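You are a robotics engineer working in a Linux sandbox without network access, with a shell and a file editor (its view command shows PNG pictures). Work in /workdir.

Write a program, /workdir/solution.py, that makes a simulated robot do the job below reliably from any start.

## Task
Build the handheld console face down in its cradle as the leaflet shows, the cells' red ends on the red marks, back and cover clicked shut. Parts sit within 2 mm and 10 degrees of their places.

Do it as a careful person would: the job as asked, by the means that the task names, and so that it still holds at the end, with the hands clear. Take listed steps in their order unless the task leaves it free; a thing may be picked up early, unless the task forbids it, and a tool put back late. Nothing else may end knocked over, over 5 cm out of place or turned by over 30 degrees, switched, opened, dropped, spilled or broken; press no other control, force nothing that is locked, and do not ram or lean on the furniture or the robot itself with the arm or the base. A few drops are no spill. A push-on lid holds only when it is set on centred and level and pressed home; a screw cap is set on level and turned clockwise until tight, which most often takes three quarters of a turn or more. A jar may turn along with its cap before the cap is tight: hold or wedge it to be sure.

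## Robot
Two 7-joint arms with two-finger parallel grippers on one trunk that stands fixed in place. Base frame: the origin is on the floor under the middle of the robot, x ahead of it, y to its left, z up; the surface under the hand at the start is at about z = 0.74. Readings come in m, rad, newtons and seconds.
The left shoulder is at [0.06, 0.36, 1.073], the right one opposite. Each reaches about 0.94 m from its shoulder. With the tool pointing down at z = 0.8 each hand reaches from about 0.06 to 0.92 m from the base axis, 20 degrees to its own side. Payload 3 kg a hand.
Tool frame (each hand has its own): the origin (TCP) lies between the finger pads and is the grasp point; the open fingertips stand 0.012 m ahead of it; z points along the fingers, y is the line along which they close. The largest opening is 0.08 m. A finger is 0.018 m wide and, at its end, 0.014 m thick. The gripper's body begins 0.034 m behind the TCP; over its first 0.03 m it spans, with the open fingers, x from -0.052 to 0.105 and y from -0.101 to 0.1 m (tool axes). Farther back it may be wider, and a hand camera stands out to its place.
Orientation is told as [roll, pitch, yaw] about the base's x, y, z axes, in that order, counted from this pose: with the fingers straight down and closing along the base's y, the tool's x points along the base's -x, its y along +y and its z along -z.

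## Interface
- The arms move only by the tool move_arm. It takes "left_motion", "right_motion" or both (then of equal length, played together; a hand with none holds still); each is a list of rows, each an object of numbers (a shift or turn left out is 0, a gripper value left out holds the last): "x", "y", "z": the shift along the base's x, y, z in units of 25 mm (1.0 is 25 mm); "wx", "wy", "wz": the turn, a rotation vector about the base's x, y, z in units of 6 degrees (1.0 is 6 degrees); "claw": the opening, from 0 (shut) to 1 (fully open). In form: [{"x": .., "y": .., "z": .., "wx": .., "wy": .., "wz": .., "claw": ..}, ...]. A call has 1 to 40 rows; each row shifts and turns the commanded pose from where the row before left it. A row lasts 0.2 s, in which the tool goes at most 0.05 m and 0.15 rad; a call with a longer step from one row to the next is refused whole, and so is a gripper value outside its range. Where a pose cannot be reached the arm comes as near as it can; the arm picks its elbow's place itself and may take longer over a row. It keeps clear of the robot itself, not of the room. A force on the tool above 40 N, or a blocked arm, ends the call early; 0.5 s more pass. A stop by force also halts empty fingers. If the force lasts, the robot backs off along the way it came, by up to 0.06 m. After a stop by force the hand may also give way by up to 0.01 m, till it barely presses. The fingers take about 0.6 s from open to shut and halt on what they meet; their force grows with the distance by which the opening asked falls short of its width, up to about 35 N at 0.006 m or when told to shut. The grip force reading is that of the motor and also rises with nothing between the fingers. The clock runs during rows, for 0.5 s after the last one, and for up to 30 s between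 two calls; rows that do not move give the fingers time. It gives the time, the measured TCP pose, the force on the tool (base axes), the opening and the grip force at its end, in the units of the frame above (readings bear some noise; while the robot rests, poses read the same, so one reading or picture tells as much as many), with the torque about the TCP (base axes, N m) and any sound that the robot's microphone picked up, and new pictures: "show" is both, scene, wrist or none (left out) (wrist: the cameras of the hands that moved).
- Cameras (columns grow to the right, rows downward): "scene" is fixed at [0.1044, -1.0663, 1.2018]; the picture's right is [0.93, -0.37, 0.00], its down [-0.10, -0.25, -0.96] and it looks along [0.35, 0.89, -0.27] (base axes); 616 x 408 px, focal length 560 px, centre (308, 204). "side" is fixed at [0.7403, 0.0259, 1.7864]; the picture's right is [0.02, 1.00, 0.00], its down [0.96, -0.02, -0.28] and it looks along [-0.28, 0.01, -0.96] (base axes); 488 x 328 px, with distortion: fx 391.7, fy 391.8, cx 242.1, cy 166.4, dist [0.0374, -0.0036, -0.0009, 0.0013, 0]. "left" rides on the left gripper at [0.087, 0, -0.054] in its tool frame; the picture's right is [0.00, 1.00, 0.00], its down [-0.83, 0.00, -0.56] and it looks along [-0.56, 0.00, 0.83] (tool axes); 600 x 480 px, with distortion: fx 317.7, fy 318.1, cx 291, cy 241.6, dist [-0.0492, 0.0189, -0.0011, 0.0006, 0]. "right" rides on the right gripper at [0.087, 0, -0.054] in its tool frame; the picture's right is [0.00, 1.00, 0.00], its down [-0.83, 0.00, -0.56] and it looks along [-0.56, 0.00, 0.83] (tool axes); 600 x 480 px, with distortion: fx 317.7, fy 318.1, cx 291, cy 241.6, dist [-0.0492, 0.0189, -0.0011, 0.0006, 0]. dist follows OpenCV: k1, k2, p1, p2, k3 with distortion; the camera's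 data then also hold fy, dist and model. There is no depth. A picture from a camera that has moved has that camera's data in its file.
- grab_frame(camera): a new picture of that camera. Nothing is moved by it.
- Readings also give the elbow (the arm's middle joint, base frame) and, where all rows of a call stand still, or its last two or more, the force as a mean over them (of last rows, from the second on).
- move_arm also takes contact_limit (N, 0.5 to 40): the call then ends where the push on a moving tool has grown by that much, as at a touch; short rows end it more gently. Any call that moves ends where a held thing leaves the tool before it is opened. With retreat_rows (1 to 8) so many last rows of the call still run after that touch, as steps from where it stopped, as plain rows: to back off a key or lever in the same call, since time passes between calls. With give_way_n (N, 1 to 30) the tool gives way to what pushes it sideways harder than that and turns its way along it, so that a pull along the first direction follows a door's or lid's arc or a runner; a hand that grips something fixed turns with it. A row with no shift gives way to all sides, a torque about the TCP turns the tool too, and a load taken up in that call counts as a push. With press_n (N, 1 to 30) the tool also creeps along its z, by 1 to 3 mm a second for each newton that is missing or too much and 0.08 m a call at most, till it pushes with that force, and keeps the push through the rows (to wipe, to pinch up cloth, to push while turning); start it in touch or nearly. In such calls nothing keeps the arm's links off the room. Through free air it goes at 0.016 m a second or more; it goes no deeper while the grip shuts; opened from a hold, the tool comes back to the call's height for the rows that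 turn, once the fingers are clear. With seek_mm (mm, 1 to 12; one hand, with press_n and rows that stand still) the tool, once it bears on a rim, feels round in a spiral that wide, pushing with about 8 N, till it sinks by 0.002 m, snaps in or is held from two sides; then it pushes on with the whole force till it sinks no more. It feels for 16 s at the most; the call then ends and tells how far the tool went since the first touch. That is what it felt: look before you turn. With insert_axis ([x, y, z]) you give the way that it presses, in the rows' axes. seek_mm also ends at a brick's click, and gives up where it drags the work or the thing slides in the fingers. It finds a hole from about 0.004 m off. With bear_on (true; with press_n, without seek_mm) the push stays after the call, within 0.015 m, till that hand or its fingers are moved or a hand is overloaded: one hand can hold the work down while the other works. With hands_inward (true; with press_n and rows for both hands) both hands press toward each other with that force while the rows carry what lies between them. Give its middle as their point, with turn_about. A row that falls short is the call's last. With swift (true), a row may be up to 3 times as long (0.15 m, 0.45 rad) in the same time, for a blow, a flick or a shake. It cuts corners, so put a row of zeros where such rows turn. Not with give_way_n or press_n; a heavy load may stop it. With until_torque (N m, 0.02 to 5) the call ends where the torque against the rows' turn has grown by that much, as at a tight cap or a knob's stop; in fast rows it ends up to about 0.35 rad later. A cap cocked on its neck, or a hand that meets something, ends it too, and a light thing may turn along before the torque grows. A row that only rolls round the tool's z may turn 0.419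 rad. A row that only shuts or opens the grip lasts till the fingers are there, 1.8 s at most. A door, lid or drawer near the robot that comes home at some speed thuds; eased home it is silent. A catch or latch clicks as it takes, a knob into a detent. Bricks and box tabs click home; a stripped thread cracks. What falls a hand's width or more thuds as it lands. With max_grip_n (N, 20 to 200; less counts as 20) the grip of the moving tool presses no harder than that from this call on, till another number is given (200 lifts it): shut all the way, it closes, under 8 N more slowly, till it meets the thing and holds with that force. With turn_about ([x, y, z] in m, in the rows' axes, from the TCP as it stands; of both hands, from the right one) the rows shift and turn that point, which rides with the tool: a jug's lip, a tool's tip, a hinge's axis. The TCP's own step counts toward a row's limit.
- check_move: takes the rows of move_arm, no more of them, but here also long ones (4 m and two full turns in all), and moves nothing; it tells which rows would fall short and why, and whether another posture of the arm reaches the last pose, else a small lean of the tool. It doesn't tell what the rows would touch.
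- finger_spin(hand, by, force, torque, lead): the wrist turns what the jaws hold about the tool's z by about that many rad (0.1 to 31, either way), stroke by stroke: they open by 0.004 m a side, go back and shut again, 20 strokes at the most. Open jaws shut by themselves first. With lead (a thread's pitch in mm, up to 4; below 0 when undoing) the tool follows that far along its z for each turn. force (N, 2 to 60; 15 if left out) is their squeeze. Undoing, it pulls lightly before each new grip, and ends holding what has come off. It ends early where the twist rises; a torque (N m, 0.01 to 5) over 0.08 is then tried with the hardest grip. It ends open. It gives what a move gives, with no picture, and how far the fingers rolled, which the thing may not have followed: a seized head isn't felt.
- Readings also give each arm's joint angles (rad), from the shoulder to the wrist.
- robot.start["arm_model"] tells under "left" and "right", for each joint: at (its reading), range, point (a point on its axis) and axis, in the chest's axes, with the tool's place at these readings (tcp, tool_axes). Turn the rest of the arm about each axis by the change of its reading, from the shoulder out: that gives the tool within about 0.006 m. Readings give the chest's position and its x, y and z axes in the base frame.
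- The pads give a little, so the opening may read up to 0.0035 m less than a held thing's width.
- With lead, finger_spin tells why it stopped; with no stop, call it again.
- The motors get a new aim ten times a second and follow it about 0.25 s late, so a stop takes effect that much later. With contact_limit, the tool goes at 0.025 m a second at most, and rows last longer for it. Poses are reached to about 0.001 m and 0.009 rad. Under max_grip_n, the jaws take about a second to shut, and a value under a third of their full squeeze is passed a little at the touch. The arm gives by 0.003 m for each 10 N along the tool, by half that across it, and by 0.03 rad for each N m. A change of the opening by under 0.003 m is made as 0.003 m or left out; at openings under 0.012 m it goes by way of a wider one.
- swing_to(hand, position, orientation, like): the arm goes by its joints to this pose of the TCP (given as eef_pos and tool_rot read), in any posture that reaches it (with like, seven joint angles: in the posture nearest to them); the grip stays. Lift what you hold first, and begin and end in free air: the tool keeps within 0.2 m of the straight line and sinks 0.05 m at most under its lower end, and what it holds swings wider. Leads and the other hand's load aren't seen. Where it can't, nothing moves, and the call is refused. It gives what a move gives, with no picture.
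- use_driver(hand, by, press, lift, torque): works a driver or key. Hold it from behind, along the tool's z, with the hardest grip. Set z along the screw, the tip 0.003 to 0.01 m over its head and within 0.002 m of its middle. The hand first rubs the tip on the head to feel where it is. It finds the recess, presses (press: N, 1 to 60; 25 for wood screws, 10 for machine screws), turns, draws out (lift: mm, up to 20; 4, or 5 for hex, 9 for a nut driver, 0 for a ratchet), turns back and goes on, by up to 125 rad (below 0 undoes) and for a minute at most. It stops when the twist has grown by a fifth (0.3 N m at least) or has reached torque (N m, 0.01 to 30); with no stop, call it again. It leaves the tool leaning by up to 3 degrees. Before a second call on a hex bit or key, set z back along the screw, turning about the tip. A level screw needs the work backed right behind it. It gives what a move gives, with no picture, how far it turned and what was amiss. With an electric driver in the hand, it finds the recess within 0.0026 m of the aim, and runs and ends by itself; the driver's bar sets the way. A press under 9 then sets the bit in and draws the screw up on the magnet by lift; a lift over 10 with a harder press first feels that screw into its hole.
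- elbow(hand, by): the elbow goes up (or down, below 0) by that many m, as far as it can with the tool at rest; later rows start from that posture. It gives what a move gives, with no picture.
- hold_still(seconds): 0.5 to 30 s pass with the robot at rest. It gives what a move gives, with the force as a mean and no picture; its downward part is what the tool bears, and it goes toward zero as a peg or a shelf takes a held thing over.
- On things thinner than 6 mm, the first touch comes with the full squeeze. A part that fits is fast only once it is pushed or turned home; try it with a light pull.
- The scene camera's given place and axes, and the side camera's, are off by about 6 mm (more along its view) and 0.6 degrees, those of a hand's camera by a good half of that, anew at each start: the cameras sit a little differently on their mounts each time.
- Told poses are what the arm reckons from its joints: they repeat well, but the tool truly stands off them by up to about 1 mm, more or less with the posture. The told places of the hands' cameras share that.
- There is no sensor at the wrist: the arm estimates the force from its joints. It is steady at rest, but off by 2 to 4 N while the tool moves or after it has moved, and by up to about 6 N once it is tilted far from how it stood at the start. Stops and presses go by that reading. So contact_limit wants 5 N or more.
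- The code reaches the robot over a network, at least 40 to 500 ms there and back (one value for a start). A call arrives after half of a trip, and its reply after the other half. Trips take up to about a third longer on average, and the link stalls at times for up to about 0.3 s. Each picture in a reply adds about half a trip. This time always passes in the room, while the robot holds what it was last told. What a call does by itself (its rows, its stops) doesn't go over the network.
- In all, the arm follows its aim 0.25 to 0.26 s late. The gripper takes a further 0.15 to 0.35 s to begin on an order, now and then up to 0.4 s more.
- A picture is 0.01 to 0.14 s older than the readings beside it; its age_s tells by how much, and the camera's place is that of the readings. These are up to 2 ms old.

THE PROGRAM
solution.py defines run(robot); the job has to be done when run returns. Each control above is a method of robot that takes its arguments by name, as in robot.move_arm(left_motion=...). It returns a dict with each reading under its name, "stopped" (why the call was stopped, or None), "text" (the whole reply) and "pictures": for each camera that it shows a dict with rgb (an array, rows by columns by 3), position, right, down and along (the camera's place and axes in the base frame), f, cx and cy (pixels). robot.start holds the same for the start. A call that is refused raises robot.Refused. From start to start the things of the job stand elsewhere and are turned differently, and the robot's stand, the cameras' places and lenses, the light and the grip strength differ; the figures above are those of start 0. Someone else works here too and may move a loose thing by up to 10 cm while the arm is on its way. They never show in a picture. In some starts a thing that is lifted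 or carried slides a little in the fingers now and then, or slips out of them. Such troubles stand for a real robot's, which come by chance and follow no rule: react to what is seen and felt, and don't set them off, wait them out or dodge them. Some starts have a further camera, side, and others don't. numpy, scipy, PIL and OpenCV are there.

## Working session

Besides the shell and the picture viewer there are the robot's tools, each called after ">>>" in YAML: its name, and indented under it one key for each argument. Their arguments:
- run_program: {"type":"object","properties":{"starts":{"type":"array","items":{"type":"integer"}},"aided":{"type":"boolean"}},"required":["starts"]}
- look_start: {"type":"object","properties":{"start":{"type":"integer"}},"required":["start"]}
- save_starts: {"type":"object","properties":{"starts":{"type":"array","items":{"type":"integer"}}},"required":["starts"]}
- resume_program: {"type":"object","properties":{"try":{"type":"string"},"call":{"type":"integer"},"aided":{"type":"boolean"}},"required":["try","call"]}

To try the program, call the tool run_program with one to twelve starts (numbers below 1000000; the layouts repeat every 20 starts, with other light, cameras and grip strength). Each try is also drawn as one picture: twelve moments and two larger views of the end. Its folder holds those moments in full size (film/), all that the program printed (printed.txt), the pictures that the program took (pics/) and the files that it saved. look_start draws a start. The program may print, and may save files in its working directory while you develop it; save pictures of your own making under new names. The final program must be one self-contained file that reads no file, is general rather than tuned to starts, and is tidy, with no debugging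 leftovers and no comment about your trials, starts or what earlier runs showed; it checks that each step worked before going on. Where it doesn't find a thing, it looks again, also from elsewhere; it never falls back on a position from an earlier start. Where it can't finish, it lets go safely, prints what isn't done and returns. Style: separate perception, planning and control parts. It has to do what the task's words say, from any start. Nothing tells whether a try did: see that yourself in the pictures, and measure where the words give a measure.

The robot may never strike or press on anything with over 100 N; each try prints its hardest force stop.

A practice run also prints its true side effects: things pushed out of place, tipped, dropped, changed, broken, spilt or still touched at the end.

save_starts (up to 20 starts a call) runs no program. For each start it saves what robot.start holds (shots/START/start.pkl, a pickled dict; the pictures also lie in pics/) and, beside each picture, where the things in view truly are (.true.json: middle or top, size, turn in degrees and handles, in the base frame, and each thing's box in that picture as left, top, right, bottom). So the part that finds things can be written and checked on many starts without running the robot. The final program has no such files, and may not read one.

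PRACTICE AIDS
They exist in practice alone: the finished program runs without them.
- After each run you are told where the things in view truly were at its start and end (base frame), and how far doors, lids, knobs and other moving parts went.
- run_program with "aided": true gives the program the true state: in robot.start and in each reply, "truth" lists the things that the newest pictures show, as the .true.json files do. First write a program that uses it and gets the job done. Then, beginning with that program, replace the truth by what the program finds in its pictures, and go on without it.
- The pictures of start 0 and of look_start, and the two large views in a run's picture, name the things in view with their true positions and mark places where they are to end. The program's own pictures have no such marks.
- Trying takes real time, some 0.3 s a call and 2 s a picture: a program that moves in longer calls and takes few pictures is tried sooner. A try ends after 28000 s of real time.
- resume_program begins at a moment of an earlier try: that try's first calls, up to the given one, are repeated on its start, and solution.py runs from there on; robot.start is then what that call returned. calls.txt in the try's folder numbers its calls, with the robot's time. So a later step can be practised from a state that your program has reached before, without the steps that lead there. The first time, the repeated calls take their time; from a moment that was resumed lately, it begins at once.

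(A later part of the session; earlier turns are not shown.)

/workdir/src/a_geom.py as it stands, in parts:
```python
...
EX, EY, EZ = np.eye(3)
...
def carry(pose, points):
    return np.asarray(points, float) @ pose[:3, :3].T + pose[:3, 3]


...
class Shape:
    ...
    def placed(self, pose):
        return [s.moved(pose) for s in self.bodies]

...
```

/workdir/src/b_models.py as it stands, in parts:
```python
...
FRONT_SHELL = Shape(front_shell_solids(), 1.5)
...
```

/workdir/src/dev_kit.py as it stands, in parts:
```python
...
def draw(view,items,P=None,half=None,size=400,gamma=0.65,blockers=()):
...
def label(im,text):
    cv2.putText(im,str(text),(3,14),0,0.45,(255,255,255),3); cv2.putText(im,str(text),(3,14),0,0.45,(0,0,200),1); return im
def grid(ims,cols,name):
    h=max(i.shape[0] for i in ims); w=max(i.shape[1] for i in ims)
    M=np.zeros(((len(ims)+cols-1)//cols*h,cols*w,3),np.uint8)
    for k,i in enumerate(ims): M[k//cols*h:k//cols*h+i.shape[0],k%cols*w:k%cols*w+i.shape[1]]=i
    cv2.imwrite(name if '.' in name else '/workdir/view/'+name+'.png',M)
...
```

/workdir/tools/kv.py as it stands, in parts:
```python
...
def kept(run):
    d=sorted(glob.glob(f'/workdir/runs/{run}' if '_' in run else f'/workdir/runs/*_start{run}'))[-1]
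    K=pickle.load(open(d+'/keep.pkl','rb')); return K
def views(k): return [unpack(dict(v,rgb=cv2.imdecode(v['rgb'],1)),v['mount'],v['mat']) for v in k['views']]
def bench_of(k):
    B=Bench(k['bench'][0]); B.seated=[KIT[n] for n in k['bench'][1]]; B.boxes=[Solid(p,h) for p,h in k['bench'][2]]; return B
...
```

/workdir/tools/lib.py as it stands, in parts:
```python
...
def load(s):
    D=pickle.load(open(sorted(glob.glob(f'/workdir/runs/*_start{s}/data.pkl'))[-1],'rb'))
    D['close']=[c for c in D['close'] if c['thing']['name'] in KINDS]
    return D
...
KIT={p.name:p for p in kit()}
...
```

View /workdir/view/kv.png

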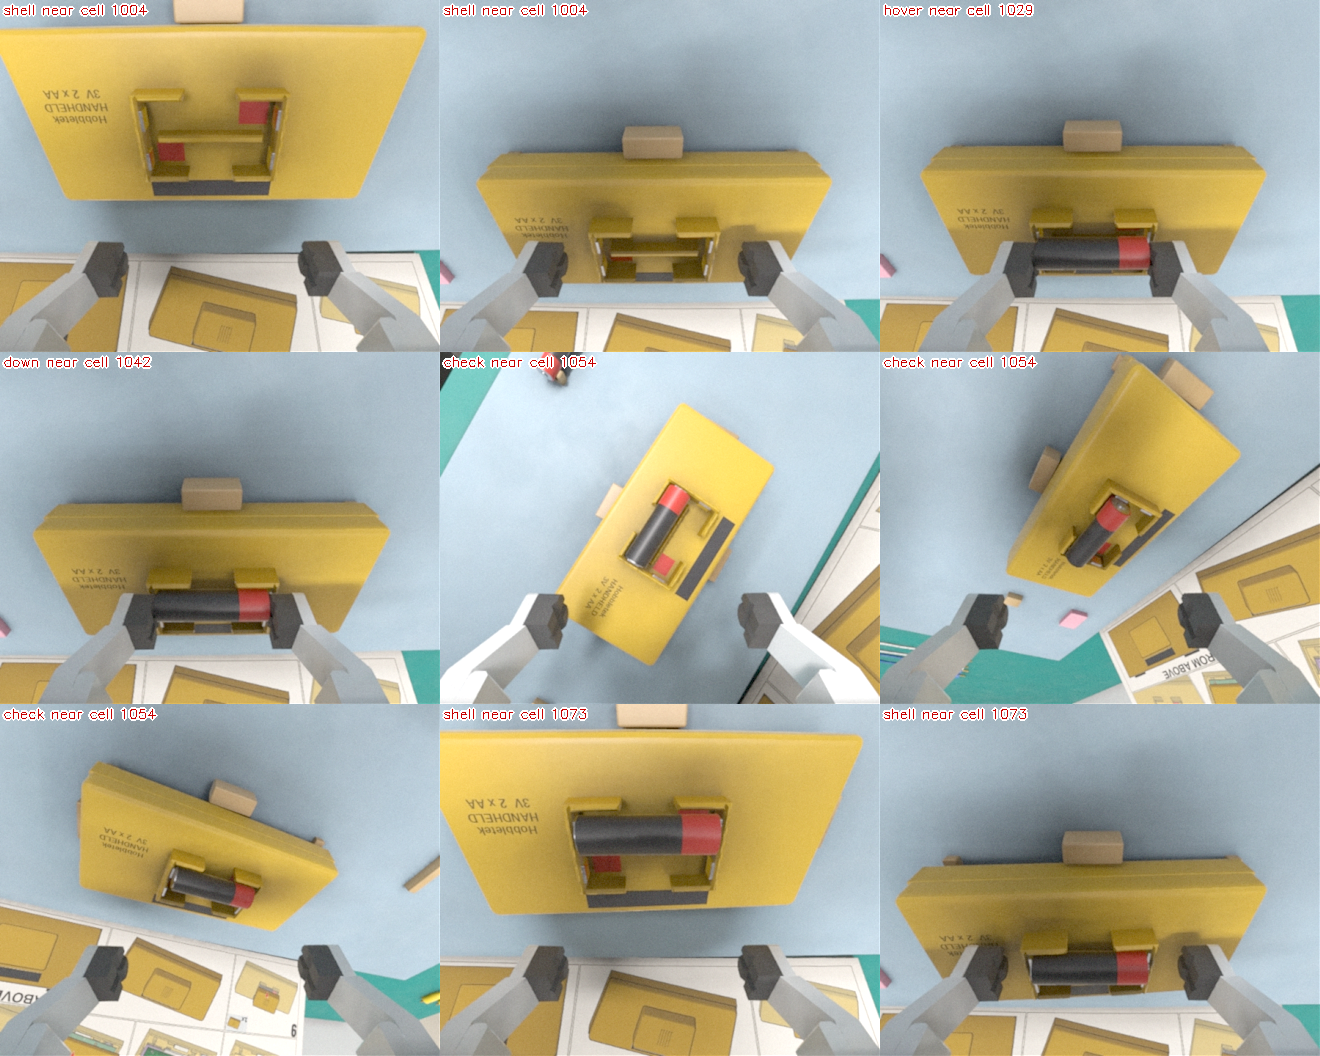

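```bash
cd /workdir && echo == 4;  sed -n '/START KEY/,$p' runs/017_start4/log.txt | head -36 | cut -c1-190; echo == 8;  sed -n '/COVER/,$p' runs/017_start8/log.txt | head -16 | cut -c1-190; echo == 9;  sed -n '/PURPLE/,$p' runs/017_start9/log.txt | head -36 | cut -c1-190
```

```text
== 4
 419.6 START KEY STRIP
 430.3   seen right [ -32.4 -132.    -6.1] tilt 0 doubt 0.08 sup 0.65 worth 3.88 n3 TRUE [-0.3 -0.  -0.2] tilt 0
 430.3   plan SEAT right w 9 open 18 lean 0>0 yaw 162>90 drop 9.0 tcp [ 0.   0.  19.8]  
 437.8    shell [-0.33 -0.08  0.43 -0.08  0.06 -0.4 ] 0.47
 443.2    refined [-0.03  0.03  0.    0.    0.   -0.03] 0.58
 449.6    settle 1 [ 0.4   0.47 -0.  ] [-0.2  -0.24  0.15]
 451.8    gripped 8.1 of 9.0 22.3
 454.4    lifted [ 0.    0.1  -0.07 -0.44 -0.43  0.12] 0.43 8.1
 457.8      >> stopped in row 12 (right hand): the held thing left the tool; the commanded pose is now the measured one
 457.8   SETBACK the part was lost
 468.4   seen right [-28.2 -52.8  12. ] tilt 98 doubt 0.48 sup 0.46 worth 0.57 n3 TRUE [ 0.5  1.3 -0.6] tilt 102
 468.4   SETBACK no grasp was found
 509.1   seen right [-27.3 -51.8  10.7] tilt 90 doubt 0.57 sup 0.34 worth 0.79 n3 TRUE [-0.1 -0.   0. ] tilt 102
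 553.0   seen left [-26.5 -51.5   8.3] tilt 90 doubt 0.49 sup 0.27 worth -0.40 n5 TRUE [-0.9 -0.4  2.4] tilt 102
 579.2   seen right [  72.5 -350.    -2.4] tilt 130 doubt 1.03 sup 0.12 worth -2.27 n5 TRUE [-91.5 301.9  16.3] tilt 102
 628.7   seen left [-26.8 -51.9   9.5] tilt 89 doubt 0.55 sup 0.35 worth -0.16 n6 TRUE [-0.8  0.3  1.1] tilt 102
 628.7   SETBACK no grasp was found
 668.8   seen left [-25.6 -51.8   7.7] tilt 116 doubt 0.48 sup 0.25 worth -1.88 n3 TRUE [5.3 1.4 5.1] tilt 102
 710.3   seen right [-28.6 -51.6  -0.5] tilt 90 doubt 0.53 sup 0.21 worth -1.19 n5 TRUE [ 1.  -0.  11.2] tilt 102
 731.4   seen right [  56.7 -351.8   -9.8] tilt 90 doubt 1.02 sup -0.02 worth -2.36 n5 TRUE [-82.9 300.4  20.5] tilt 102
 750.1    UNWIND [-2.587, 0.754, 2.185, 2.69, -0.695, 1.063, 0.131]
 755.6    to [-0.173, -0.466, -0.234, 2.728, -0.138, 0.874, -0.295] [ 0.    0.2  -0.2  -0.11  0.11  0.11]
 770.4    SHORT right [ 429.1 -413.3  975.6] [ 29.1   90.7  -24.7  -11.67 -13.16  82.63] -22 [2.058, 0.108, -2.314, 2.384, -2.868, -0.574, 1.23]
 770.4    UNWIND [2.058, 0.108, -2.314, 2.384, -2.868, -0.574, 1.23]
 775.0    to [-0.168, -0.468, -0.239, 2.73, -0.143, 0.873, -0.29] [-0.3   0.1   0.   -0.11  0.    0.  ]
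 808.2   seen left [-27.9 -52.4  11.4] tilt 98 doubt 0.48 sup 0.41 worth 0.46 n6 TRUE [ 0.2  0.9 -0. ] tilt 102
 808.2   SETBACK no grasp was found
 848.2   seen left [-28.2 -52.5   6.8] tilt 90 doubt 0.50 sup 0.27 worth -0.05 n3 TRUE [0.6 0.9 3.9] tilt 102
 858.4   nothing at [ -45.37 -517.97  -13.  ]
 861.6   nothing at [-239.8  -248.93  -13.  ]
 900.9   seen left [-26.5 -51.4   8.7] tilt 90 doubt 0.49 sup 0.28 worth -0.27 n5 TRUE [-0.8 -0.5  2. ] tilt 102
 926.8   seen right [  66.8 -341.4   -7.6] tilt 69 doubt 1.01 sup 0.12 worth -2.31 n5 TRUE [-90.1 298.4  16.4] tilt 102
 933.7   nothing at [-39.23 228.07   1.  ]
 981.5   seen left [-29.  -52.3   4.8] tilt 93 doubt 0.51 sup 0.13 worth -1.57 n6 TRUE [1.4 0.8 6.1] tilt 102
 995.2    UNWIND [-2.559, 0.787, 2.166, 2.684, -0.724, 1.091, 0.161]
1001.9    to [0.061, -0.51, -0.475, 2.726, -0.288, 0.897, -0.18] [-0.65 -0.17 -0.1   0.    0.   -0.11]
== 8
1388.1 COVER
1388.1   SETBACK a place cannot be seen
1391.4      >> stops so far: 1, the hardest at 40 N
1391.4   SETBACK a place cannot be seen
1394.0      >> stops so far: 1, the hardest at 40 N
1394.0   SETBACK a place cannot be seen
1396.6      >> stops so far: 1, the hardest at 40 N
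1396.6   SETBACK a place cannot be seen
1399.2      >> stops so far: 1, the hardest at 40 N
1399.2   SETBACK a place cannot be seen
1402.0      >> stops so far: 1, the hardest at 40 N
1402.0   SETBACK a place cannot be seen
1404.5      >> stops so far: 1, the hardest at 40 N
1404.5   SETBACK a place cannot be seen
1407.3      >> stops so far: 1, the hardest at 40 N
1407.3   SETBACK a place cannot be seen
== 9
 944.8 PURPLE PAD
 954.9   seen left [ -14.5 -180.1    2.2] tilt 0 doubt 0.14 sup 0.45 worth 4.09 n3 TRUE [ 0.5 -0.1  0.1] tilt 0
 954.9   plan SEAT left w 33 open 42 lean 0>0 yaw -90>-90 drop 6.3 tcp [-0.  -8.  11.8]  
 964.1    shell [-0.27  0.34  0.3   0.05 -0.01  0.63] 0.40
 968.2    refined [-0.17 -0.34  0.02 -0.01 -0.   -0.01] 0.42
 971.0    settle 0 [ 0.18 -0.19  0.02] [ 0.01  0.29 -0.06]
 972.6    gripped 30.4 of 33.0 2.2
 975.1    lifted [ 0.02 -0.01 -0.11 -0.05  0.08 -0.07] 0.32 30.4
 977.8    hover [ 0.29 -0.04 -0.17  0.05 -0.05 -0.02] 0.34 30.4 entry 6.2 drop 6.2
 991.1    settle 11 [ 0.12  0.24 -0.13] [0.02 0.07 0.04]
 991.1    down [0.12 0.23 6.04 0.02 0.07 0.04] [ 0.3 -0.6  1.1]
1002.9   CHECK [0.01 0.12 2.39] [-5.2 -0.7  1.2] 0.43 TRUE [0.8 0.9 2.1] tilt 6
1002.9   NOT SEATED
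1012.5   seen left [  4.4 -54.   10.2] tilt 6 doubt 0.19 sup 0.47 worth 4.89 n3 TRUE [0.5 0.6 0.2] tilt 6
1012.5   SETBACK no grasp was found
1052.5   seen left [  4.2 -53.8  10.9] tilt 6 doubt 0.19 sup 0.49 worth 5.03 n3 TRUE [ 0.7  0.5 -0.6] tilt 6
1052.5   SETBACK no grasp was found
1092.5   seen left [  4.4 -53.7  10.3] tilt 6 doubt 0.37 sup 0.45 worth 4.49 n3 TRUE [ 0.5  0.4 -0. ] tilt 6
1092.5   SETBACK no grasp was found
1132.4   seen left [  4.2 -53.8  10.8] tilt 6 doubt 0.19 sup 0.48 worth 4.95 n3 TRUE [ 0.7  0.4 -0.5] tilt 6
1132.4   SETBACK no grasp was found
1172.5   seen left [  4.4 -53.8  10.8] tilt 6 doubt 0.38 sup 0.45 worth 4.47 n3 TRUE [ 0.4  0.4 -0.5] tilt 6
1172.5   SETBACK no grasp was found
1212.7   seen left [  4.1 -53.7  10.6] tilt 6 doubt 0.20 sup 0.47 worth 4.73 n3 TRUE [ 0.8  0.3 -0.3] tilt 6
1212.7   SETBACK no grasp was found
1253.0   seen left [  4.1 -53.5  10.7] tilt 6 doubt 0.38 sup 0.46 worth 4.69 n3 TRUE [ 0.8  0.1 -0.3] tilt 6
1253.0   SETBACK no grasp was found
1293.3   seen left [  4.2 -53.7  10.6] tilt 6 doubt 0.19 sup 0.47 worth 4.77 n3 TRUE [ 0.7  0.4 -0.2] tilt 6
1293.3   SETBACK no grasp was found
1333.8   seen left [  4.6 -53.7  10.5] tilt 7 doubt 0.40 sup 0.45 worth 4.58 n3 TRUE [ 0.2  0.4 -0.2] tilt 6
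1333.8   SETBACK no grasp was found
1373.9   seen left [  4.2 -53.9  10.2] tilt 7 doubt 0.19 sup 0.47 worth 4.81 n3 TRUE [0.8 0.5 0.1] tilt 6
1373.9   SETBACK no grasp was found
1414.5   seen left [  4.  -53.7  10.6] tilt 6 doubt 0.38 sup 0.45 worth 4.53 n3 TRUE [ 0.9  0.3 -0.3] tilt 6
1414.5   SETBACK no grasp was found
1455.1   seen left [  4.2 -53.8  10.6] tilt 7 doubt 0.20 sup 0.49 worth 4.99 n3 TRUE [ 0.7  0.4 -0.2] tilt 6
```

```bash
cd /workdir && for s in 1 3 12 10 7; do python3 tools/lg.py 017_start$s | awk -v s="== 017_start$s" '$0==s{p=1;print;next} /^==/{p=0} p' | sed -E 's/ CHECK\((-?0\.[0-9],){2}-?0\.[0-9]\|-?[0-3],-?[0-3],-?[0-9]+\|0\.[4-9][0-9]\)/ ok/g; s/ \[pressed[^]]*\][^]]*\] ?\[[^]]*\]\]//g; s/>>stopped in row [0-9]+ \((left|right) hand\): contact/>>c/g; s/>>heard: //g' | cut -c1-520 | grep -v -E '^[0-9.]+ [A-Z ]+: SEAT[LR] [0-9>]+ d[0-9.]+ ok$'; done
```

```text
== 017_start1
 [SHORT left [ 758.56  -61.21 1030.3 ] [-90.22  -2.68 -92.06   2.1    3.6  -12.3 ] 73 [0.709, 1.162, -0.606, 0.431, 0.487, 1.485, 0.251]]
304.3 LEFT SHOU: restR 0>0 d0.0 SEATL 5>5 d0.0 >> stopped in row 11 (left hand): the held thing left the tool [SETBACK the part was lost] SEATL 5>5 d0.0 LIFT[0.01, 0.04, -1.28, 0.12, -0.2, 0.14, 0.38] ok
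440.4 RIGHT SHO: restL 0>0 d0.0 SEATR 0>0 d0.0 ok
594.3 LOUDSPEAK: seen(144,-299,-12 t180 s0.56 w2.8) restR 12>47 d0.0 seen(-123,-57,3 t115 s0.49 w2.8) restR 25>47 d0.2 SEATR 0>0 d5.2 ok
841.5 PURPLE PA: SEATR 0>0 d6.3 LIFT[0.03, -0.05, -1.27, 0.92, 0.43, -0.61, 0.33] HOVER[0.77, 0.0, -0.24, 2.53, 0.21, 0.06, 0.39] [SETBACK the part has slid in the fingers] SEATR 0>0 d6.3 HOVER[0.8, -0.06, -0.65, 0.55, 0.4, 0.42, 0.39] [SETBACK the part has slid in the fingers] SEATR 0>0 d6.3 HOVER[0.69, -0.08, -0.36, 1.94, 0.86, 0.52, 0.37] ok
980.5 CIRCUIT B: SEATL 0>0 d0.0 settle13(-0.2,-0.5,0.2) ok
1053.6 BACK SHEL: SEATL 0>0 d0.0 ok [pressed 12 [ 0.43 -0.55  0.  ] [-1.6  1.6 11.5]] >> heard: snap [pressed 24 [ 0.13 -0.55 -1.3 ] [-7.9  6.5 25.1]] CHECK(0.2,0.0,-1.4|-0,0,-0|0.55)
1152.0 NEAR CELL: SEATL 0>0 d5.1 CHECK(-0.3,-0.0,5.8|0,3,-0|0.43) >> heard: snap [pressed 12 [ 0.83 -1.05 -5.8 ] [-0.2  1.7 10.9]] ok
1241.8 FAR CELL: SEATL 0>0 d5.1 CHECK(-0.1,-0.1,6.9|1,-0,-0|0.45) >> heard: snap [pressed 12 [ 1.23  0.14 -5.8 ] [ 2.6  1.8 10.1]] ok
1309.1 COVER: SEATL 0>0 d0.0 >> stopped in row 6 (left hand): contact >> stopped in row 11 (left hand): contact [SETBACK the part did not go in] SEATL 0>0 d0.0 settle13(-0.4,0.2,0.1) CHECK(-0.1,-0.0,1.8|-0,0,0|0.40) >> stopped in row 6 (left hand): contact [pressed 12 [ 0.53 -0.45 -0.3 ] [-2.4  2.9 11.6]] >> heard: snap [pressed 24 [ 0.53 -0.35 -1.3 ] [-7.   6.2 22.9]] CHECK(-0.1,0.2,1.1|0,2,0|0.42)
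== 017_start3
130.9 BLUE KEY: seen(-191,209,-16 t76 s0.40 w1.2) restR 28>47 d0.0 SEATR 5>5 d2.0 >> stopped in row 5 (right hand): contact ok
292.0 CROSS KEY: SEATR 0>0 d8.5 LIFT[0.0, -0.14, -1.27, 1.2, -0.89, -0.7, 0.41] ok
344.0 LEFT SHOU: restR 0>0 d0.0 >> stopped in row 5 (right hand): contact SEATR 5>5 d0.0 ok
450.1 RIGHT SHO: seen(-194,-206,-12 t33 s0.56 w2.0) restR 33>0 d0.0 [SHORT right [ 397.5 -162.4  789.8] [13.55  3.25 22.47 -0.09 -0.06  0.12] -69 [1.587, 0.642, -0.777, 2.889, 0.086, -0.569, 0.782]] [SHORT right [ 383.7 -165.9  791.3] [ 0.11 -0.34 29.3  -0.03 -0.17 -0.31] -69 [1.73, 0.702, -0.908, 2.925, -0.065, -0.576, 0.979]] [SETBACK the fingers met something on their way down] seen(-194,-206,-12 t33 s0.50 w2.9) restR 33>0 d0.0 LIFT[-0.0, -0.06, -0.11, 0.17, 0.19, 0.11, 0.24] SEATR 0>0 d0.0 ok
578.2 START KEY: seen(-191,-326,-18 t72 s0.46 w1.7) restR 18>47 d0.0 SEATR 0>0 d9.0 ok
843.4 PURPLE PA: SEATR 0>0 d6.3 HOVER[0.75, 0.05, -0.62, 0.32, 0.45, 0.22, 0.38] [SETBACK the part has slid in the fingers] SEATR 0>0 d6.3 HOVER[0.49, 0.02, -0.36, 0.83, 0.27, 0.15, 0.39] ok
999.8 BACK SHEL: SEATL 0>0 d0.0 ok >> stopped in row 6 (left hand): contact [pressed 12 [ 1.05 -0.24 -0.4 ] [-3.9  0.  11.7]] >> heard: snap [pressed 24 [ 1.05 -0.14 -1.3 ] [-8.3  2.7 24.7]] ok
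1092.2 NEAR CELL: SEATL 0>0 d5.1 CHECK(-0.1,-0.0,6.4|-0,-0,-0|0.50) >> heard: snap [pressed 12 [ 0.85  0.07 -6.  ] [-2.4  1.4 11.7]] CHECK(-0.1,0.0,1.0|-0,0,-0|0.51)
1177.3 FAR CELL: SEATL 0>0 d5.1 CHECK(0.0,-0.2,6.1|0,0,0|0.49) >> heard: snap [pressed 12 [ 0.75 -0.56 -5.9 ] [-1.   1.  12.7]] ok
1262.8 COVER: seen(-177,342,-12 t24 s0.68 w3.7) restL 24>0 d0.0 SEATL 0>0 d0.0 CHECK(-0.2,-0.2,1.8|-0,1,0|0.41) [pressed 12 [ 0.55  0.46 -0.2 ] [-2.   1.2 12.3]] >> heard: snap [pressed 24 [ 1.25  0.36 -1.5 ] [-5.8  3.4 24.2]] ok
1402.2 UNWIND [-: [to [0.129, -0.525, -0.543, 2.723, -0.339, 0.908, -0.138] [-0.68 -0.05 -0.2   0.23  0.    0.  ]]
== 017_start12
 [SHORT left [ 803.19   29.4  1076.2 ] [-45.39  38.46 -45.85   0.47   1.84  -4.33] 70 [0.393, 1.028, 0.143, 0.501, -0.194, 1.457, 0.387]]
210.0 RED KEY: SEATR 0>0 d8.5 LIFT[-0.01, -0.08, -1.57, 0.06, -0.07, 0.0, 0.53] ok
333.5 LEFT SHOU: restR 0>0 d0.0 SEATL 10>10 d0.4 ok
455.5 RIGHT SHO: seen(-202,-351,-17 t90 s0.46 w3.2) restR 30>47 d0.0 >> stopped in row 22 (right hand): the held thing left the tool [SETBACK the part was lost] seen(-157,-143,-0 t91 s0.50 w2.3) restR 49>30 d0.0 HOVER[0.03, 0.05, -0.35, -0.37, 3.2, 0.35, 0.6] SEATR 0>0 d0.0 ok
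680.1 LOUDSPEAK: SEATR 0>0 d5.2 HOVER[0.52, -0.05, 0.85, 0.12, 0.43, -0.0, 0.63] [SETBACK the part has slid in the fingers] SEATR 0>0 d5.2 SHELL[-0.09, -0.06, 0.0, 0.01, -0.02, 0.12, 0.21] LIFT[-0.0, -0.07, -1.23, 0.17, -0.05, 0.0, 0.67] ok
930.7 PURPLE PA: SEATR 0>0 d6.3 HOVER[0.48, -0.06, -0.3, 0.39, -0.01, 0.44, 0.35] ok
1056.0 BACK SHEL: SEATL 0>0 d0.0 ok [pressed 12 [ 0.45 -0.31  0.3 ] [-7.   4.3 11.8]] >> heard: snap [pressed 24 [ 0.25 -0.31 -0.9 ] [-13.1   9.1  24.4]] CHECK(0.6,-0.1,-1.7|-0,0,-0|0.51)
1151.5 NOT SEATE: CHECK(0.8,0.1,-1.7|-0,0,-0|0.50)
1185.2 NOT SEATE: SEATL 0>0 d0.0 REF[-0.05, -0.03, 0.03, -0.03, -0.01, -0.05, 0.34] >> stopped in row 4 (left hand): contact >> stopped in row 4 (left hand): contact [SETBACK the part did not go in] SEATL 0>0 d0.0 SHELL[-0.12, 0.05, -0.2, 0.0, 0.02, -0.07, 0.01] REF[0.1, -0.04, 0.03, -0.0, -0.01, 0.16, 0.31] CHECK(0.6,0.2,-1.8|-0,0,-0|0.51)
1299.2 NOT SEATE: ok [pressed 12 [ 0.45  0.49 -0.8 ] [-4.   1.5 12.1]] [pressed 24 [ 0.75 -0.01 -1.1 ] [-10.1   5.2  24.5]] [pressed 30 [ 0.85 -0.01 -1.2 ] [-12.6   6.8  29.8]] ok
1361.6 NEAR CELL: SEATL 0>0 d5.1 HOVER[1.04, 0.22, 1.07, -0.61, -0.18, 0.11, 0.49] [SETBACK the part has slid in the fingers] SEATL 0>0 d5.1 CHECK(-0.1,0.4,6.0|0,-0,-0|0.39) >> heard: snap [pressed 12 [ 1.25 -0.12 -5.6 ] [-4.1  5.3 11.8]] CHECK(-0.0,0.1,0.3|-1,-0,-0|0.37)
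1520.9 FAR CELL: SEATL 0>0 d5.1 CHECK(-0.0,-0.1,5.8|-1,1,0|0.46) >> heard: snap [pressed 12 [ 1.15 -0.3  -5.6 ] [-5.1  3.  11.9]] ok
1616.5 COVER: seen(-197,172,-10 t16 s0.50 w2.7) restL 16>0 d0.0 [SETBACK the place is taken] seen(-197,171,-11 t15 s0.58 w4.1) restL 15>0 d0.0 HOVER[-0.6, 0.19, 0.4, -1.17, -0.35, -0.41, 0.56] SEATL 0>0 d0.0 CHECK(0.4,0.0,2.1|0,-2,-0|0.40) [pressed 12 [ 0.25 -0.51  0.  ] [-1.2  0.9 11.2]] >> heard: snap [pressed 24 [ 0.25 -0.21 -1.1 ] [-7.   5.  23.7]] CHECK(0.1,0.2,0.2|-0,1,-0|0.36)
== 017_start10
233.5 CROSS KEY: SEATR 0>0 d8.5 LIFT[-0.01, -0.19, -1.32, 0.42, -0.46, -0.23, 0.58] ok
342.9 RIGHT SHO: seen(-187,-155,-16 t90 s0.54 w3.3) restR 18>47 d0.0 seen(-118,-89,-1 t90 s0.61 w3.3) restR 30>42 d0.7 LIFT[-0.0, -0.1, -1.25, -0.06, -0.28, -0.05, 0.55] SEATR 0>0 d0.0 HOVER[1.03, -0.09, 1.49, 0.07, 0.48, 0.24, 0.43] >> stopped in row 11 (right hand): contact [SETBACK the part has slid in the fingers] SEATR 0>0 d0.0 LIFT[0.01, 0.01, -1.86, -0.15, -0.15, -0.27, 0.4] ok
520.9 START KEY: SEATR 0>0 d9.0 settle13(-0.5,0.3,0.1) ok
588.4 LOUDSPEAK: restR 0>0 d0.0 SEATR 0>0 d5.2 LIFT[0.0, -0.1, -1.48, -0.28, 0.18, -0.0, 0.81] ok
732.9 TEAL PAD: SEATR 0>0 d5.5 HOVER[0.55, -0.03, -0.4, -0.15, 0.22, -0.13, 0.5] ok
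788.0 PURPLE PA: SEATR 0>0 d6.3 HOVER[0.67, -0.09, -0.57, -0.17, 0.43, -0.22, 0.44] ok
908.9 BACK SHEL: SEATL 0>0 d0.0 ok >> stopped in row 7 (left hand): contact [pressed 12 [ 1.37 -1.24  0.1 ] [-3.6  1.8 12. ]] >> heard: snap [pressed 24 [ 0.97 -1.24 -1.1 ] [-8.5  4.3 25.4]] ok
983.9 NEAR CELL: SEATL 0>0 d5.1 CHECK(0.2,0.6,5.7|-1,-4,-0|0.52) >> heard: snap [pressed 12 [ 0.97 -0.13 -5.7 ] [-1.8  2.2 12.4]] ok
1072.7 FAR CELL: SEATL 0>0 d5.1 CHECK(-0.1,-0.1,6.2|0,0,0|0.49) >> heard: snap [pressed 12 [ 0.37  0.16 -5.6 ] [-3.3  1.  11.8]] ok
1147.9 COVER: SEATL 0>0 d0.0 CHECK(-0.4,-0.1,1.4|-0,1,0|0.38) >> stopped in row 7 (left hand): contact [pressed 12 [ 1.07 -0.64 -0.1 ] [ 0.8  1.4 10.8]] >> heard: snap [pressed 24 [ 0.57 -0.44 -1.4 ] [-5.5  5.4 22.7]] ok
== 017_start7
 [SHORT left [ 815.01   43.51 1037.7 ] [-33.6   53.52 -84.86   1.41   3.09  -7.97] 70 [0.351, 1.089, 0.204, 0.489, -0.248, 1.433, 0.311]]
133.8 BLUE KEY: SEATR 0>0 d3.2 LIFT[-0.0, 0.0, -1.71, 0.24, -0.03, 0.0, 0.5] ok
192.0 RED KEY: seen(-204,-33,-15 t75 s0.44 w1.6) restR 27>47 d0.2 LIFT[-0.01, 0.03, -1.5, -0.0, 0.06, 0.03, 0.47] SEATR 0>0 d8.5 LIFT[-0.01, 0.05, -2.13, 0.2, 0.08, 0.0, 0.52] ok
282.1 CROSS KEY: SEATR 0>0 d8.5 HOVER[-0.17, -0.35, -0.03, 3.35, -0.19, 0.34, 0.54] ok
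332.9 LEFT SHOU: restR 0>0 d0.0 LIFT[0.01, 0.06, -1.74, 1.12, 0.17, -0.75, 0.65] SEATL 10>10 d0.4 ok
510.6 START KEY: seen(-139,-370,-18 t70 s0.43 w1.5) restR 16>47 d0.0 SEATR 0>0 d9.0 ok
606.3 LOUDSPEAK:
627.5 UNWIND [1: [to [-0.112, -0.473, -0.297, 2.726, -0.178, 0.876, -0.264] [ 0.3   0.3  -0.2  -0.23  0.    0.  ]] SEATL 0>0 d5.2 ok
669.0 SCREEN: SEATR 0>0 d2.6 REF[0.1, 0.18, -0.01, 0.0, 0.0, 0.18, 0.28] ok
781.5 PURPLE PA: SEATR 0>0 d6.3 >> stopped in row 3 (right hand): the held thing left the tool HOVER[0.56, 0.03, -0.5, 0.09, 0.36, 0.06, 0.41] ok
828.0 CIRCUIT B: SEATL 0>0 d0.0 SHELL[0.06, -0.1, 0.01, -0.02, -0.05, -0.02, 0.2] ok
899.9 BACK SHEL: SEATL 0>0 d0.0 CHECK(0.1,0.2,1.3|-0,-0,-0|0.52) [pressed 12 [ 1.15 -0.65 -0.1 ] [-2.4 -0.4 13.3]] >> heard: snap [pressed 24 [ 0.95 -0.55 -1.4 ] [-7.3  3.7 23.8]] CHECK(0.4,-0.0,-1.1|-0,0,0|0.55)
990.1 NEAR CELL: SEATL 0>0 d5.1 settle13(-0.0,-0.1,0.1) CHECK(0.0,0.1,6.5|0,2,-0|0.47) >> heard: snap [pressed 12 [ 0.75 -0.07 -5.8 ] [-2.   0.8 12.4]] ok
1084.9 FAR CELL: SEATL 0>0 d5.1 CHECK(-0.2,0.2,6.5|1,-0,1|0.46) >> heard: snap [pressed 12 [ 1.65  0.07 -5.7 ] [ 0.5  1.7 11.6]] ok
1156.7 COVER: SEATL 0>0 d0.0 CHECK(0.5,0.2,2.1|0,-2,-0|0.41) [pressed 12 [ 0.25 -0.55 -0.4 ] [-0.7  0.1 11.9]] >> heard: snap [pressed 24 [ 0.15 -0.75 -1.5 ] [-7.2  3.9 25. ]] CHECK(0.2,0.1,0.5|-0,2,-0|0.39)
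```

```bash
cd /workdir && grep -n -B14 -A3 'hardest' runs/017_start8/log.txt | head -40 | cut -c1-220; grep -h 'settle' runs/017_*/log.txt | awk '{c[$3]++} END{for(k in c) printf "%s:%s ",k,c[k]; print ""}'; sed -n '/START KEY/,/LOUDSP/p' runs/017_start8/log.txt | grep -E 'plan|SETB|CHECK|seen' | cut -c1-160; sed -n '1,/PURPLE/p' runs/017_start9/log.txt | grep -E 'SETB|>>|NOT' | cut -c1-160
```

```text
182-1105.1   plan SEAT left w 58 open 67 lean 0>0 yaw 14>-180 drop 0.0 tcp [ 0.   0.  25.7]  
183-1114.4    shell [ 0.17 -0.02  0.06 -0.02 -0.08 -0.11] 0.48
184-1123.5    refined [-0.16 -0.08 -0.   -0.01  0.    0.06] 0.39
185-1128.9    settle 1 [ 0.05 -0.29  0.  ] [-0.24 -0.18  0.09]
186-1131.2    gripped 58.3 of 58.0 18.5
187-1134.3    lifted [ 0.18  0.04 -0.61  0.2  -0.39  0.33] 0.48 58.3
188-1144.9    hover [ 0.26 -0.06 -0.25  0.27 -0.    0.21] 0.46 58.3 entry 8.6 drop 1.2
189-1158.8    settle 9 [-0.2  -0.21  0.51] [-0.01 -0.05 -0.05]
190-1161.1    down [ 0.18 -0.51  2.05  0.1   0.06 -0.05] [ 2.6 -0.2  3.6]
191-1174.5   CHECK [ 0.07 -0.33  1.31] [ 0.1 -0.4  0.2] 0.55 TRUE [-0.  -0.3  1.6] tilt 0
192-1185.0      >> stopped in row 7 (left hand): the force on the tool changed by as much as was asked; the commanded pose now lies on the row's line, as far along as the tool got
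193-1187.8    pressed 12 [ 0.76 -0.69 -0.3 ] [-1.5  0.3 11.9]
194-1190.7      >> heard: snap
195-1190.7    pressed 24 [ 0.56 -0.59 -1.4 ] [-4.8  2.7 24.5]
196:1192.0      >> stops so far: 1, the hardest at 40 N | stopped in row 2 (left hand): the force on the tool passed its limit at 40 N (the readings are from after the stop); the commanded pose is now the measured one
197:1195.2      >> stops so far: 1, the hardest at 40 N
198:1197.7      >> stops so far: 1, the hardest at 40 N
199:1201.5      >> stops so far: 1, the hardest at 40 N
200-1201.5   CHECK [-0.04 -0.04 -0.72] [0.2 0.3 0.2] 0.52 TRUE [-0.  -0.3  0.6] tilt 0
201-1201.5 NEAR CELL
202:1206.5      >> stops so far: 1, the hardest at 40 N
203:1209.6      >> stops so far: 1, the hardest at 40 N
204:1213.4      >> stops so far: 1, the hardest at 40 N
205-1213.4   seen left [-140.8   84.8   -1.1] tilt 0 doubt 0.33 sup 0.58 worth 4.31 n3 TRUE [-0.2 -0.1  0.1] tilt 8
206-1213.4   plan SEAT left w 50 open 59 lean 0>0 yaw 0>-180 drop 5.1 tcp [ 0.   0.  17.7]  
207:1221.7      >> stops so far: 1, the hardest at 40 N
208:1223.4      >> stops so far: 1, the hardest at 40 N
209-1223.4    shell [ 0.36 -0.41 -0.29 -0.18 -0.18  0.18] 0.43
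210:1230.0      >> stops so far: 1, the hardest at 40 N
211:1231.7      >> stops so far: 1, the hardest at 40 N
212-1231.7    refined [ 0.07 -0.03  0.01  0.    0.   -0.19] 0.62
213:1233.8      >> stops so far: 1, the hardest at 40 N
214:1235.0      >> stops so far: 1, the hardest at 40 N
215-1235.0    settle 0 [ 0.58 -0.63  0.26] [ 0.11  0.11 -0.09]
216:1237.1      >> stops so far: 1, the hardest at 40 N
217-1237.1    gripped 49.3 of 50.0 17.8
218:1238.2      >> stops so far: 1, the hardest at 40 N
219:1240.2      >> stops so far: 1, the hardest at 40 N
220-1240.2    lifted [ 0.01 -0.11 -0.55 -0.1  -0.08 -0.04] 0.71 49.3
221:1249.7      >> stops so far: 1, the hardest at 40 N
0:114 1:61 2:35 3:18 4:14 5:12 6:8 7:6 8:12 9:6 10:5 11:5 13:5 
 606.0   seen left [-153.6 -367.6  -16.5] tilt 90 doubt 0.09 sup 0.37 worth 1.12 n3 TRUE [-0.2 -1.   0.4] tilt 74
 625.2   plan restage right w 10 open 14.0 lean 0>0 yaw 137>105 drop 0.0 tcp [  8.2 -18.5   5. ]  tight
 667.8   seen right [-105.1 -197.    -3.9] tilt 73 doubt 0.14 sup 0.42 worth 2.44 n3 TRUE [-0.5 -0.7  0.3] tilt 74
 667.8   plan restage right w 32 open 41 lean 25>47 yaw 19>120 drop 0.4 tcp [10.1  0.  14.3]  
 713.7   seen right [-110.9 -190.2   -6.1] tilt 0 doubt 0.09 sup 0.58 worth 4.30 n3 TRUE [-0.2 -0.1 -0. ] tilt 0
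 713.7   plan SEAT right w 9 open 18 lean 0>0 yaw 30>90 drop 9.0 tcp [ 0.   0.  19.8]  
 769.6   CHECK [0.4  0.47 0.23] [-0.  -2.5  0.3] 0.72 TRUE [-0.   0.7  0.4] tilt 0
 252.7   SETBACK the part is not where it was
 334.9      >> stopped in row 3 (left hand): the held thing left the tool; the commanded pose is now the measured one
 334.9   SETBACK the part was lost
 721.8   NOT SEATED
 732.9   SETBACK no grasp was found
 774.8   SETBACK no grasp was found
 816.3   SETBACK no grasp was found
 920.5   SETBACK the part was lost
```

```bash
cd /workdir && awk '$1>1174 && $1<1200' runs/017_start8/joints.txt;  sed -n '/START KEY/,/LOUDSP/p' runs/017_start9/log.txt | cut -c1-160 | head -5; awk '$1>660 && $1<945' runs/017_start9/log.txt | grep -vE 'settle|gripped' | cut -c1-150; python3 - <<'P'
import pickle,glob
s=pickle.load(open('/workdir/shots/0/start.pkl','rb'))
print(s['text'][-1500:] if 'text' in s else s.keys())
P
```

```text
1174.5 left 0.442 0.476 -0.026 1.859 0.206 0.785 -1.471 644 85 906 -30 8
1180.0 left 0.862 0.717 -0.393 1.759 0.382 0.738 0.271 638 41 822 74 0
1182.7 left 0.857 0.735 -0.384 1.758 0.387 0.723 0.267 637 41 813 74 0
1185.0 left 0.852 0.745 -0.377 1.754 0.389 0.714 0.265 637 41 807 74 0
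1187.8 left 0.85 0.747 -0.375 1.752 0.391 0.71 0.265 638 41 806 74 0
1190.7 left 0.846 0.75 -0.372 1.752 0.391 0.707 0.264 638 41 805 74 0
1192.0 left 0.846 0.749 -0.374 1.751 0.387 0.712 0.267 638 41 805 74 0
1195.2 left 0.489 0.984 -0.264 0.977 0.562 1.709 0.564 676 55 907 91 34
1197.7 left 1.086 0.478 -0.536 1.97 0.192 0.677 0.812 596 27 907 97 8
 495.9 START KEY STRIP
 509.4   seen left [ -69.6 -249.3   -6. ] tilt 0 doubt 0.18 sup 0.57 worth 3.20 n3 TRUE [0.7 0.1 0.3] tilt 0
 509.4   plan SEAT left w 9 open 18 lean 0>0 yaw -104>-90 drop 9.0 tcp [ 0.   0.  19.8]  
 515.2    shell [ 0.03  0.32  0.29 -0.01 -0.1   0.15] 0.37
 519.8    refined [-0.27  0.06  0.    0.   -0.    0.27] 0.56
 661.0    down [ 0.16 -0.07  3.24  0.12  0.19  0.16] [-2.7 -2.1 -1.4]
 673.5   CHECK [ 0.35 -0.32  0.17] [-0.1 -0.2 -0.2] 0.69 TRUE [ 0.7 -0.1  0.3] tilt 0
 673.5 TEAL PAD
 683.6   seen right [ -14.3 -279.6    2.1] tilt 0 doubt 0.05 sup 0.57 worth 4.63 n3 TRUE [ 0.5 -0.5  0.2] tilt 0
 683.6   plan SEAT right w 33 open 42 lean 0>0 yaw 90>90 drop 5.5 tcp [ 0.   0.  11.8]  
 691.4    shell [-0.18  0.34  0.22  0.05  0.06  0.22] 0.52
 696.1    refined [ 0.05 -0.16  0.04 -0.   -0.   -0.07] 0.53
 702.9    lifted [-0.01  0.02 -0.49 -0.04  0.25  0.09] 0.41 30.0
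 707.2    hover [ 0.15 -0.02 -0.13 -0.21 -0.01 -0.04] 0.50 30.0 entry 5.5 drop 5.5
 709.7    down [ 0.19  0.26  5.49 -0.31  0.39 -0.19] [-3.2  0.8 -1.6]
 721.8   CHECK [0.03 0.25 1.71] [-2.3 -2.4  1.6] 0.55 TRUE [0.1 0.9 2.1] tilt 6
 721.8   NOT SEATED
 732.9   seen right [ 4.2 54.7  9.9] tilt 6 doubt 0.18 sup 0.64 worth 5.24 n3 TRUE [ 0.5 -0.   0.4] tilt 6
 732.9   SETBACK no grasp was found
 774.8   seen right [ 4.1 54.4 10.3] tilt 6 doubt 0.20 sup 0.62 worth 4.60 n3 TRUE [ 0.6  0.2 -0. ] tilt 6
 774.8   SETBACK no grasp was found
 816.3   seen right [ 4.3 54.8 10. ] tilt 5 doubt 0.17 sup 0.61 worth 5.19 n3 TRUE [ 0.4 -0.1  0.3] tilt 6
 816.3   SETBACK no grasp was found
 858.1   seen right [ 4.  54.5 10.3] tilt 6 doubt 0.19 sup 0.60 worth 4.49 n3 TRUE [ 0.7  0.2 -0. ] tilt 6
 886.1   plan restage left w 33 open 42 lean 13>18 yaw -88>-90 drop 1.3 tcp [ 0.   7.8 13.2]  tight
 894.5    refined [ 0.08 -0.    0.01 -0.    0.   -0.18] 0.48
 920.5    SHORT left [589.07 139.15 797.4 ] [-0.92  0.16 -4.63 -0.05  0.83  0.11] -20 [-0.215, 0.7, 0.674, 1.997, -0.899, 0.859, -0.483]
 920.5   SETBACK the part was lost
 930.4   seen left [ 3.5 54.3  8.4] tilt 0 doubt 0.17 sup 0.45 worth 1.73 n3 TRUE [ 0.1 -0.4 -0.1] tilt 0
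 944.8   CHECK [-0.14  0.12  0.39] [ 0.1 -0.7  1. ] 0.54 TRUE [-0.9 -0.1  0.1] tilt 0
 944.8 PURPLE PAD
t: 0.0
left_eef_pos: [0.5434, 0.2397, 1.0929]
left_tool_rot: [0.0, 0.0, 0.0]
left_force: [0.0, 0.0, 0.0]
left_wrist_torque: [0.0, 0.0, 0.0]
left_gripper_width: 0.0801
left_gripper_force: 0.1
left_joint angles: [0.14, -0.164, 0.099, 2.197, 0.017, 1.107, 0.23]
left_elbow: [0.088, 0.3478, 1.398]
right_eef_pos: [0.4989, -0.144, 1.0036]
right_tool_rot: [0.0, -0.002, 0.003]
right_force: [0.0, 0.0, 0.0]
right_wrist_torque: [0.0, 0.0, 0.0]
right_gripper_width: 0.0801
right_gripper_force: 0.0
right_joint angles: [0.365, -0.089, 0.091, 2.36, 0.01, 0.869, 0.447]
right_elbow: [0.108, -0.3339, 1.3951]
chest position: [-0.0, 0.0, 1.0731]
chest axes: [[1.0, 0.0004, 0.0], [-0.0004, 1.0, 0.0], [0.0, 0.0, 1.0]]
```

```bash
cd /workdir && cat tools/lib.py; cat > tools/s1.py <<'P'
from kv import *
ims=[]
for run in sys.argv[1].split(','):
    K=kept(run)
    sh=None
    for k in K:
        if k.get('part')==sys.argv[2] and k['tag'] in('shell','down'):
            B=bench_of(k); part=KIT[k['part']]
            if k['tag']=='shell': sh=k['shell']
            for v in views(k):
                items=[(FRONT_SHELL,sh)]+([(part.shape,k['pose'])] if 'pose' in k else [])
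                ims.append(label(draw(v,items,carry(sh@part.seat,8*EZ),float(sys.argv[3]),440,blockers=part.shape.placed(k['pose']+np.pad(np.zeros((1,1)),((0,3),(0,3)))) if 0 else ()),k['tag']+' '+run))
            if k['tag']=='down': break
grid(ims,3,'s1')
P
OMP_NUM_THREADS=1 python3 tools/s1.py 017_start0,017_start6 'red key' 32
```

```text
import sys,glob,pickle,time
sys.path.insert(0,'/workdir/src')
from dev_kit import *
ST=[6,18,21,22,23,27,28,29,31,32,33,34,35,37]
KINDS=('round key','cross key','shoulder key','start key strip','loudspeaker','screen module','rubber pad','circuit board','back shell','penlight cell','cell cover')
def load(s):
    D=pickle.load(open(sorted(glob.glob(f'/workdir/runs/*_start{s}/data.pkl'))[-1],'rb'))
    D['close']=[c for c in D['close'] if c['thing']['name'] in KINDS]
    return D
KIND={'blue key':'round key','red key':'round key','cross key':'cross key','left shoulder key':'shoulder key','start key strip':'start key strip','loudspeaker':'loudspeaker','screen':'screen module','teal pad':'rubber pad','purple pad':'rubber pad','circuit board':'circuit board','back shell':'back shell','near cell':'penlight cell','cover':'cell cover'}
KIT={p.name:p for p in kit()}
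def cal(): return pickle.load(open('/workdir/data/cal.pkl','rb'))
def spots_of(v,part,S,_=None): return Bench(S).spots(v,part)
def screens(S): return None
```

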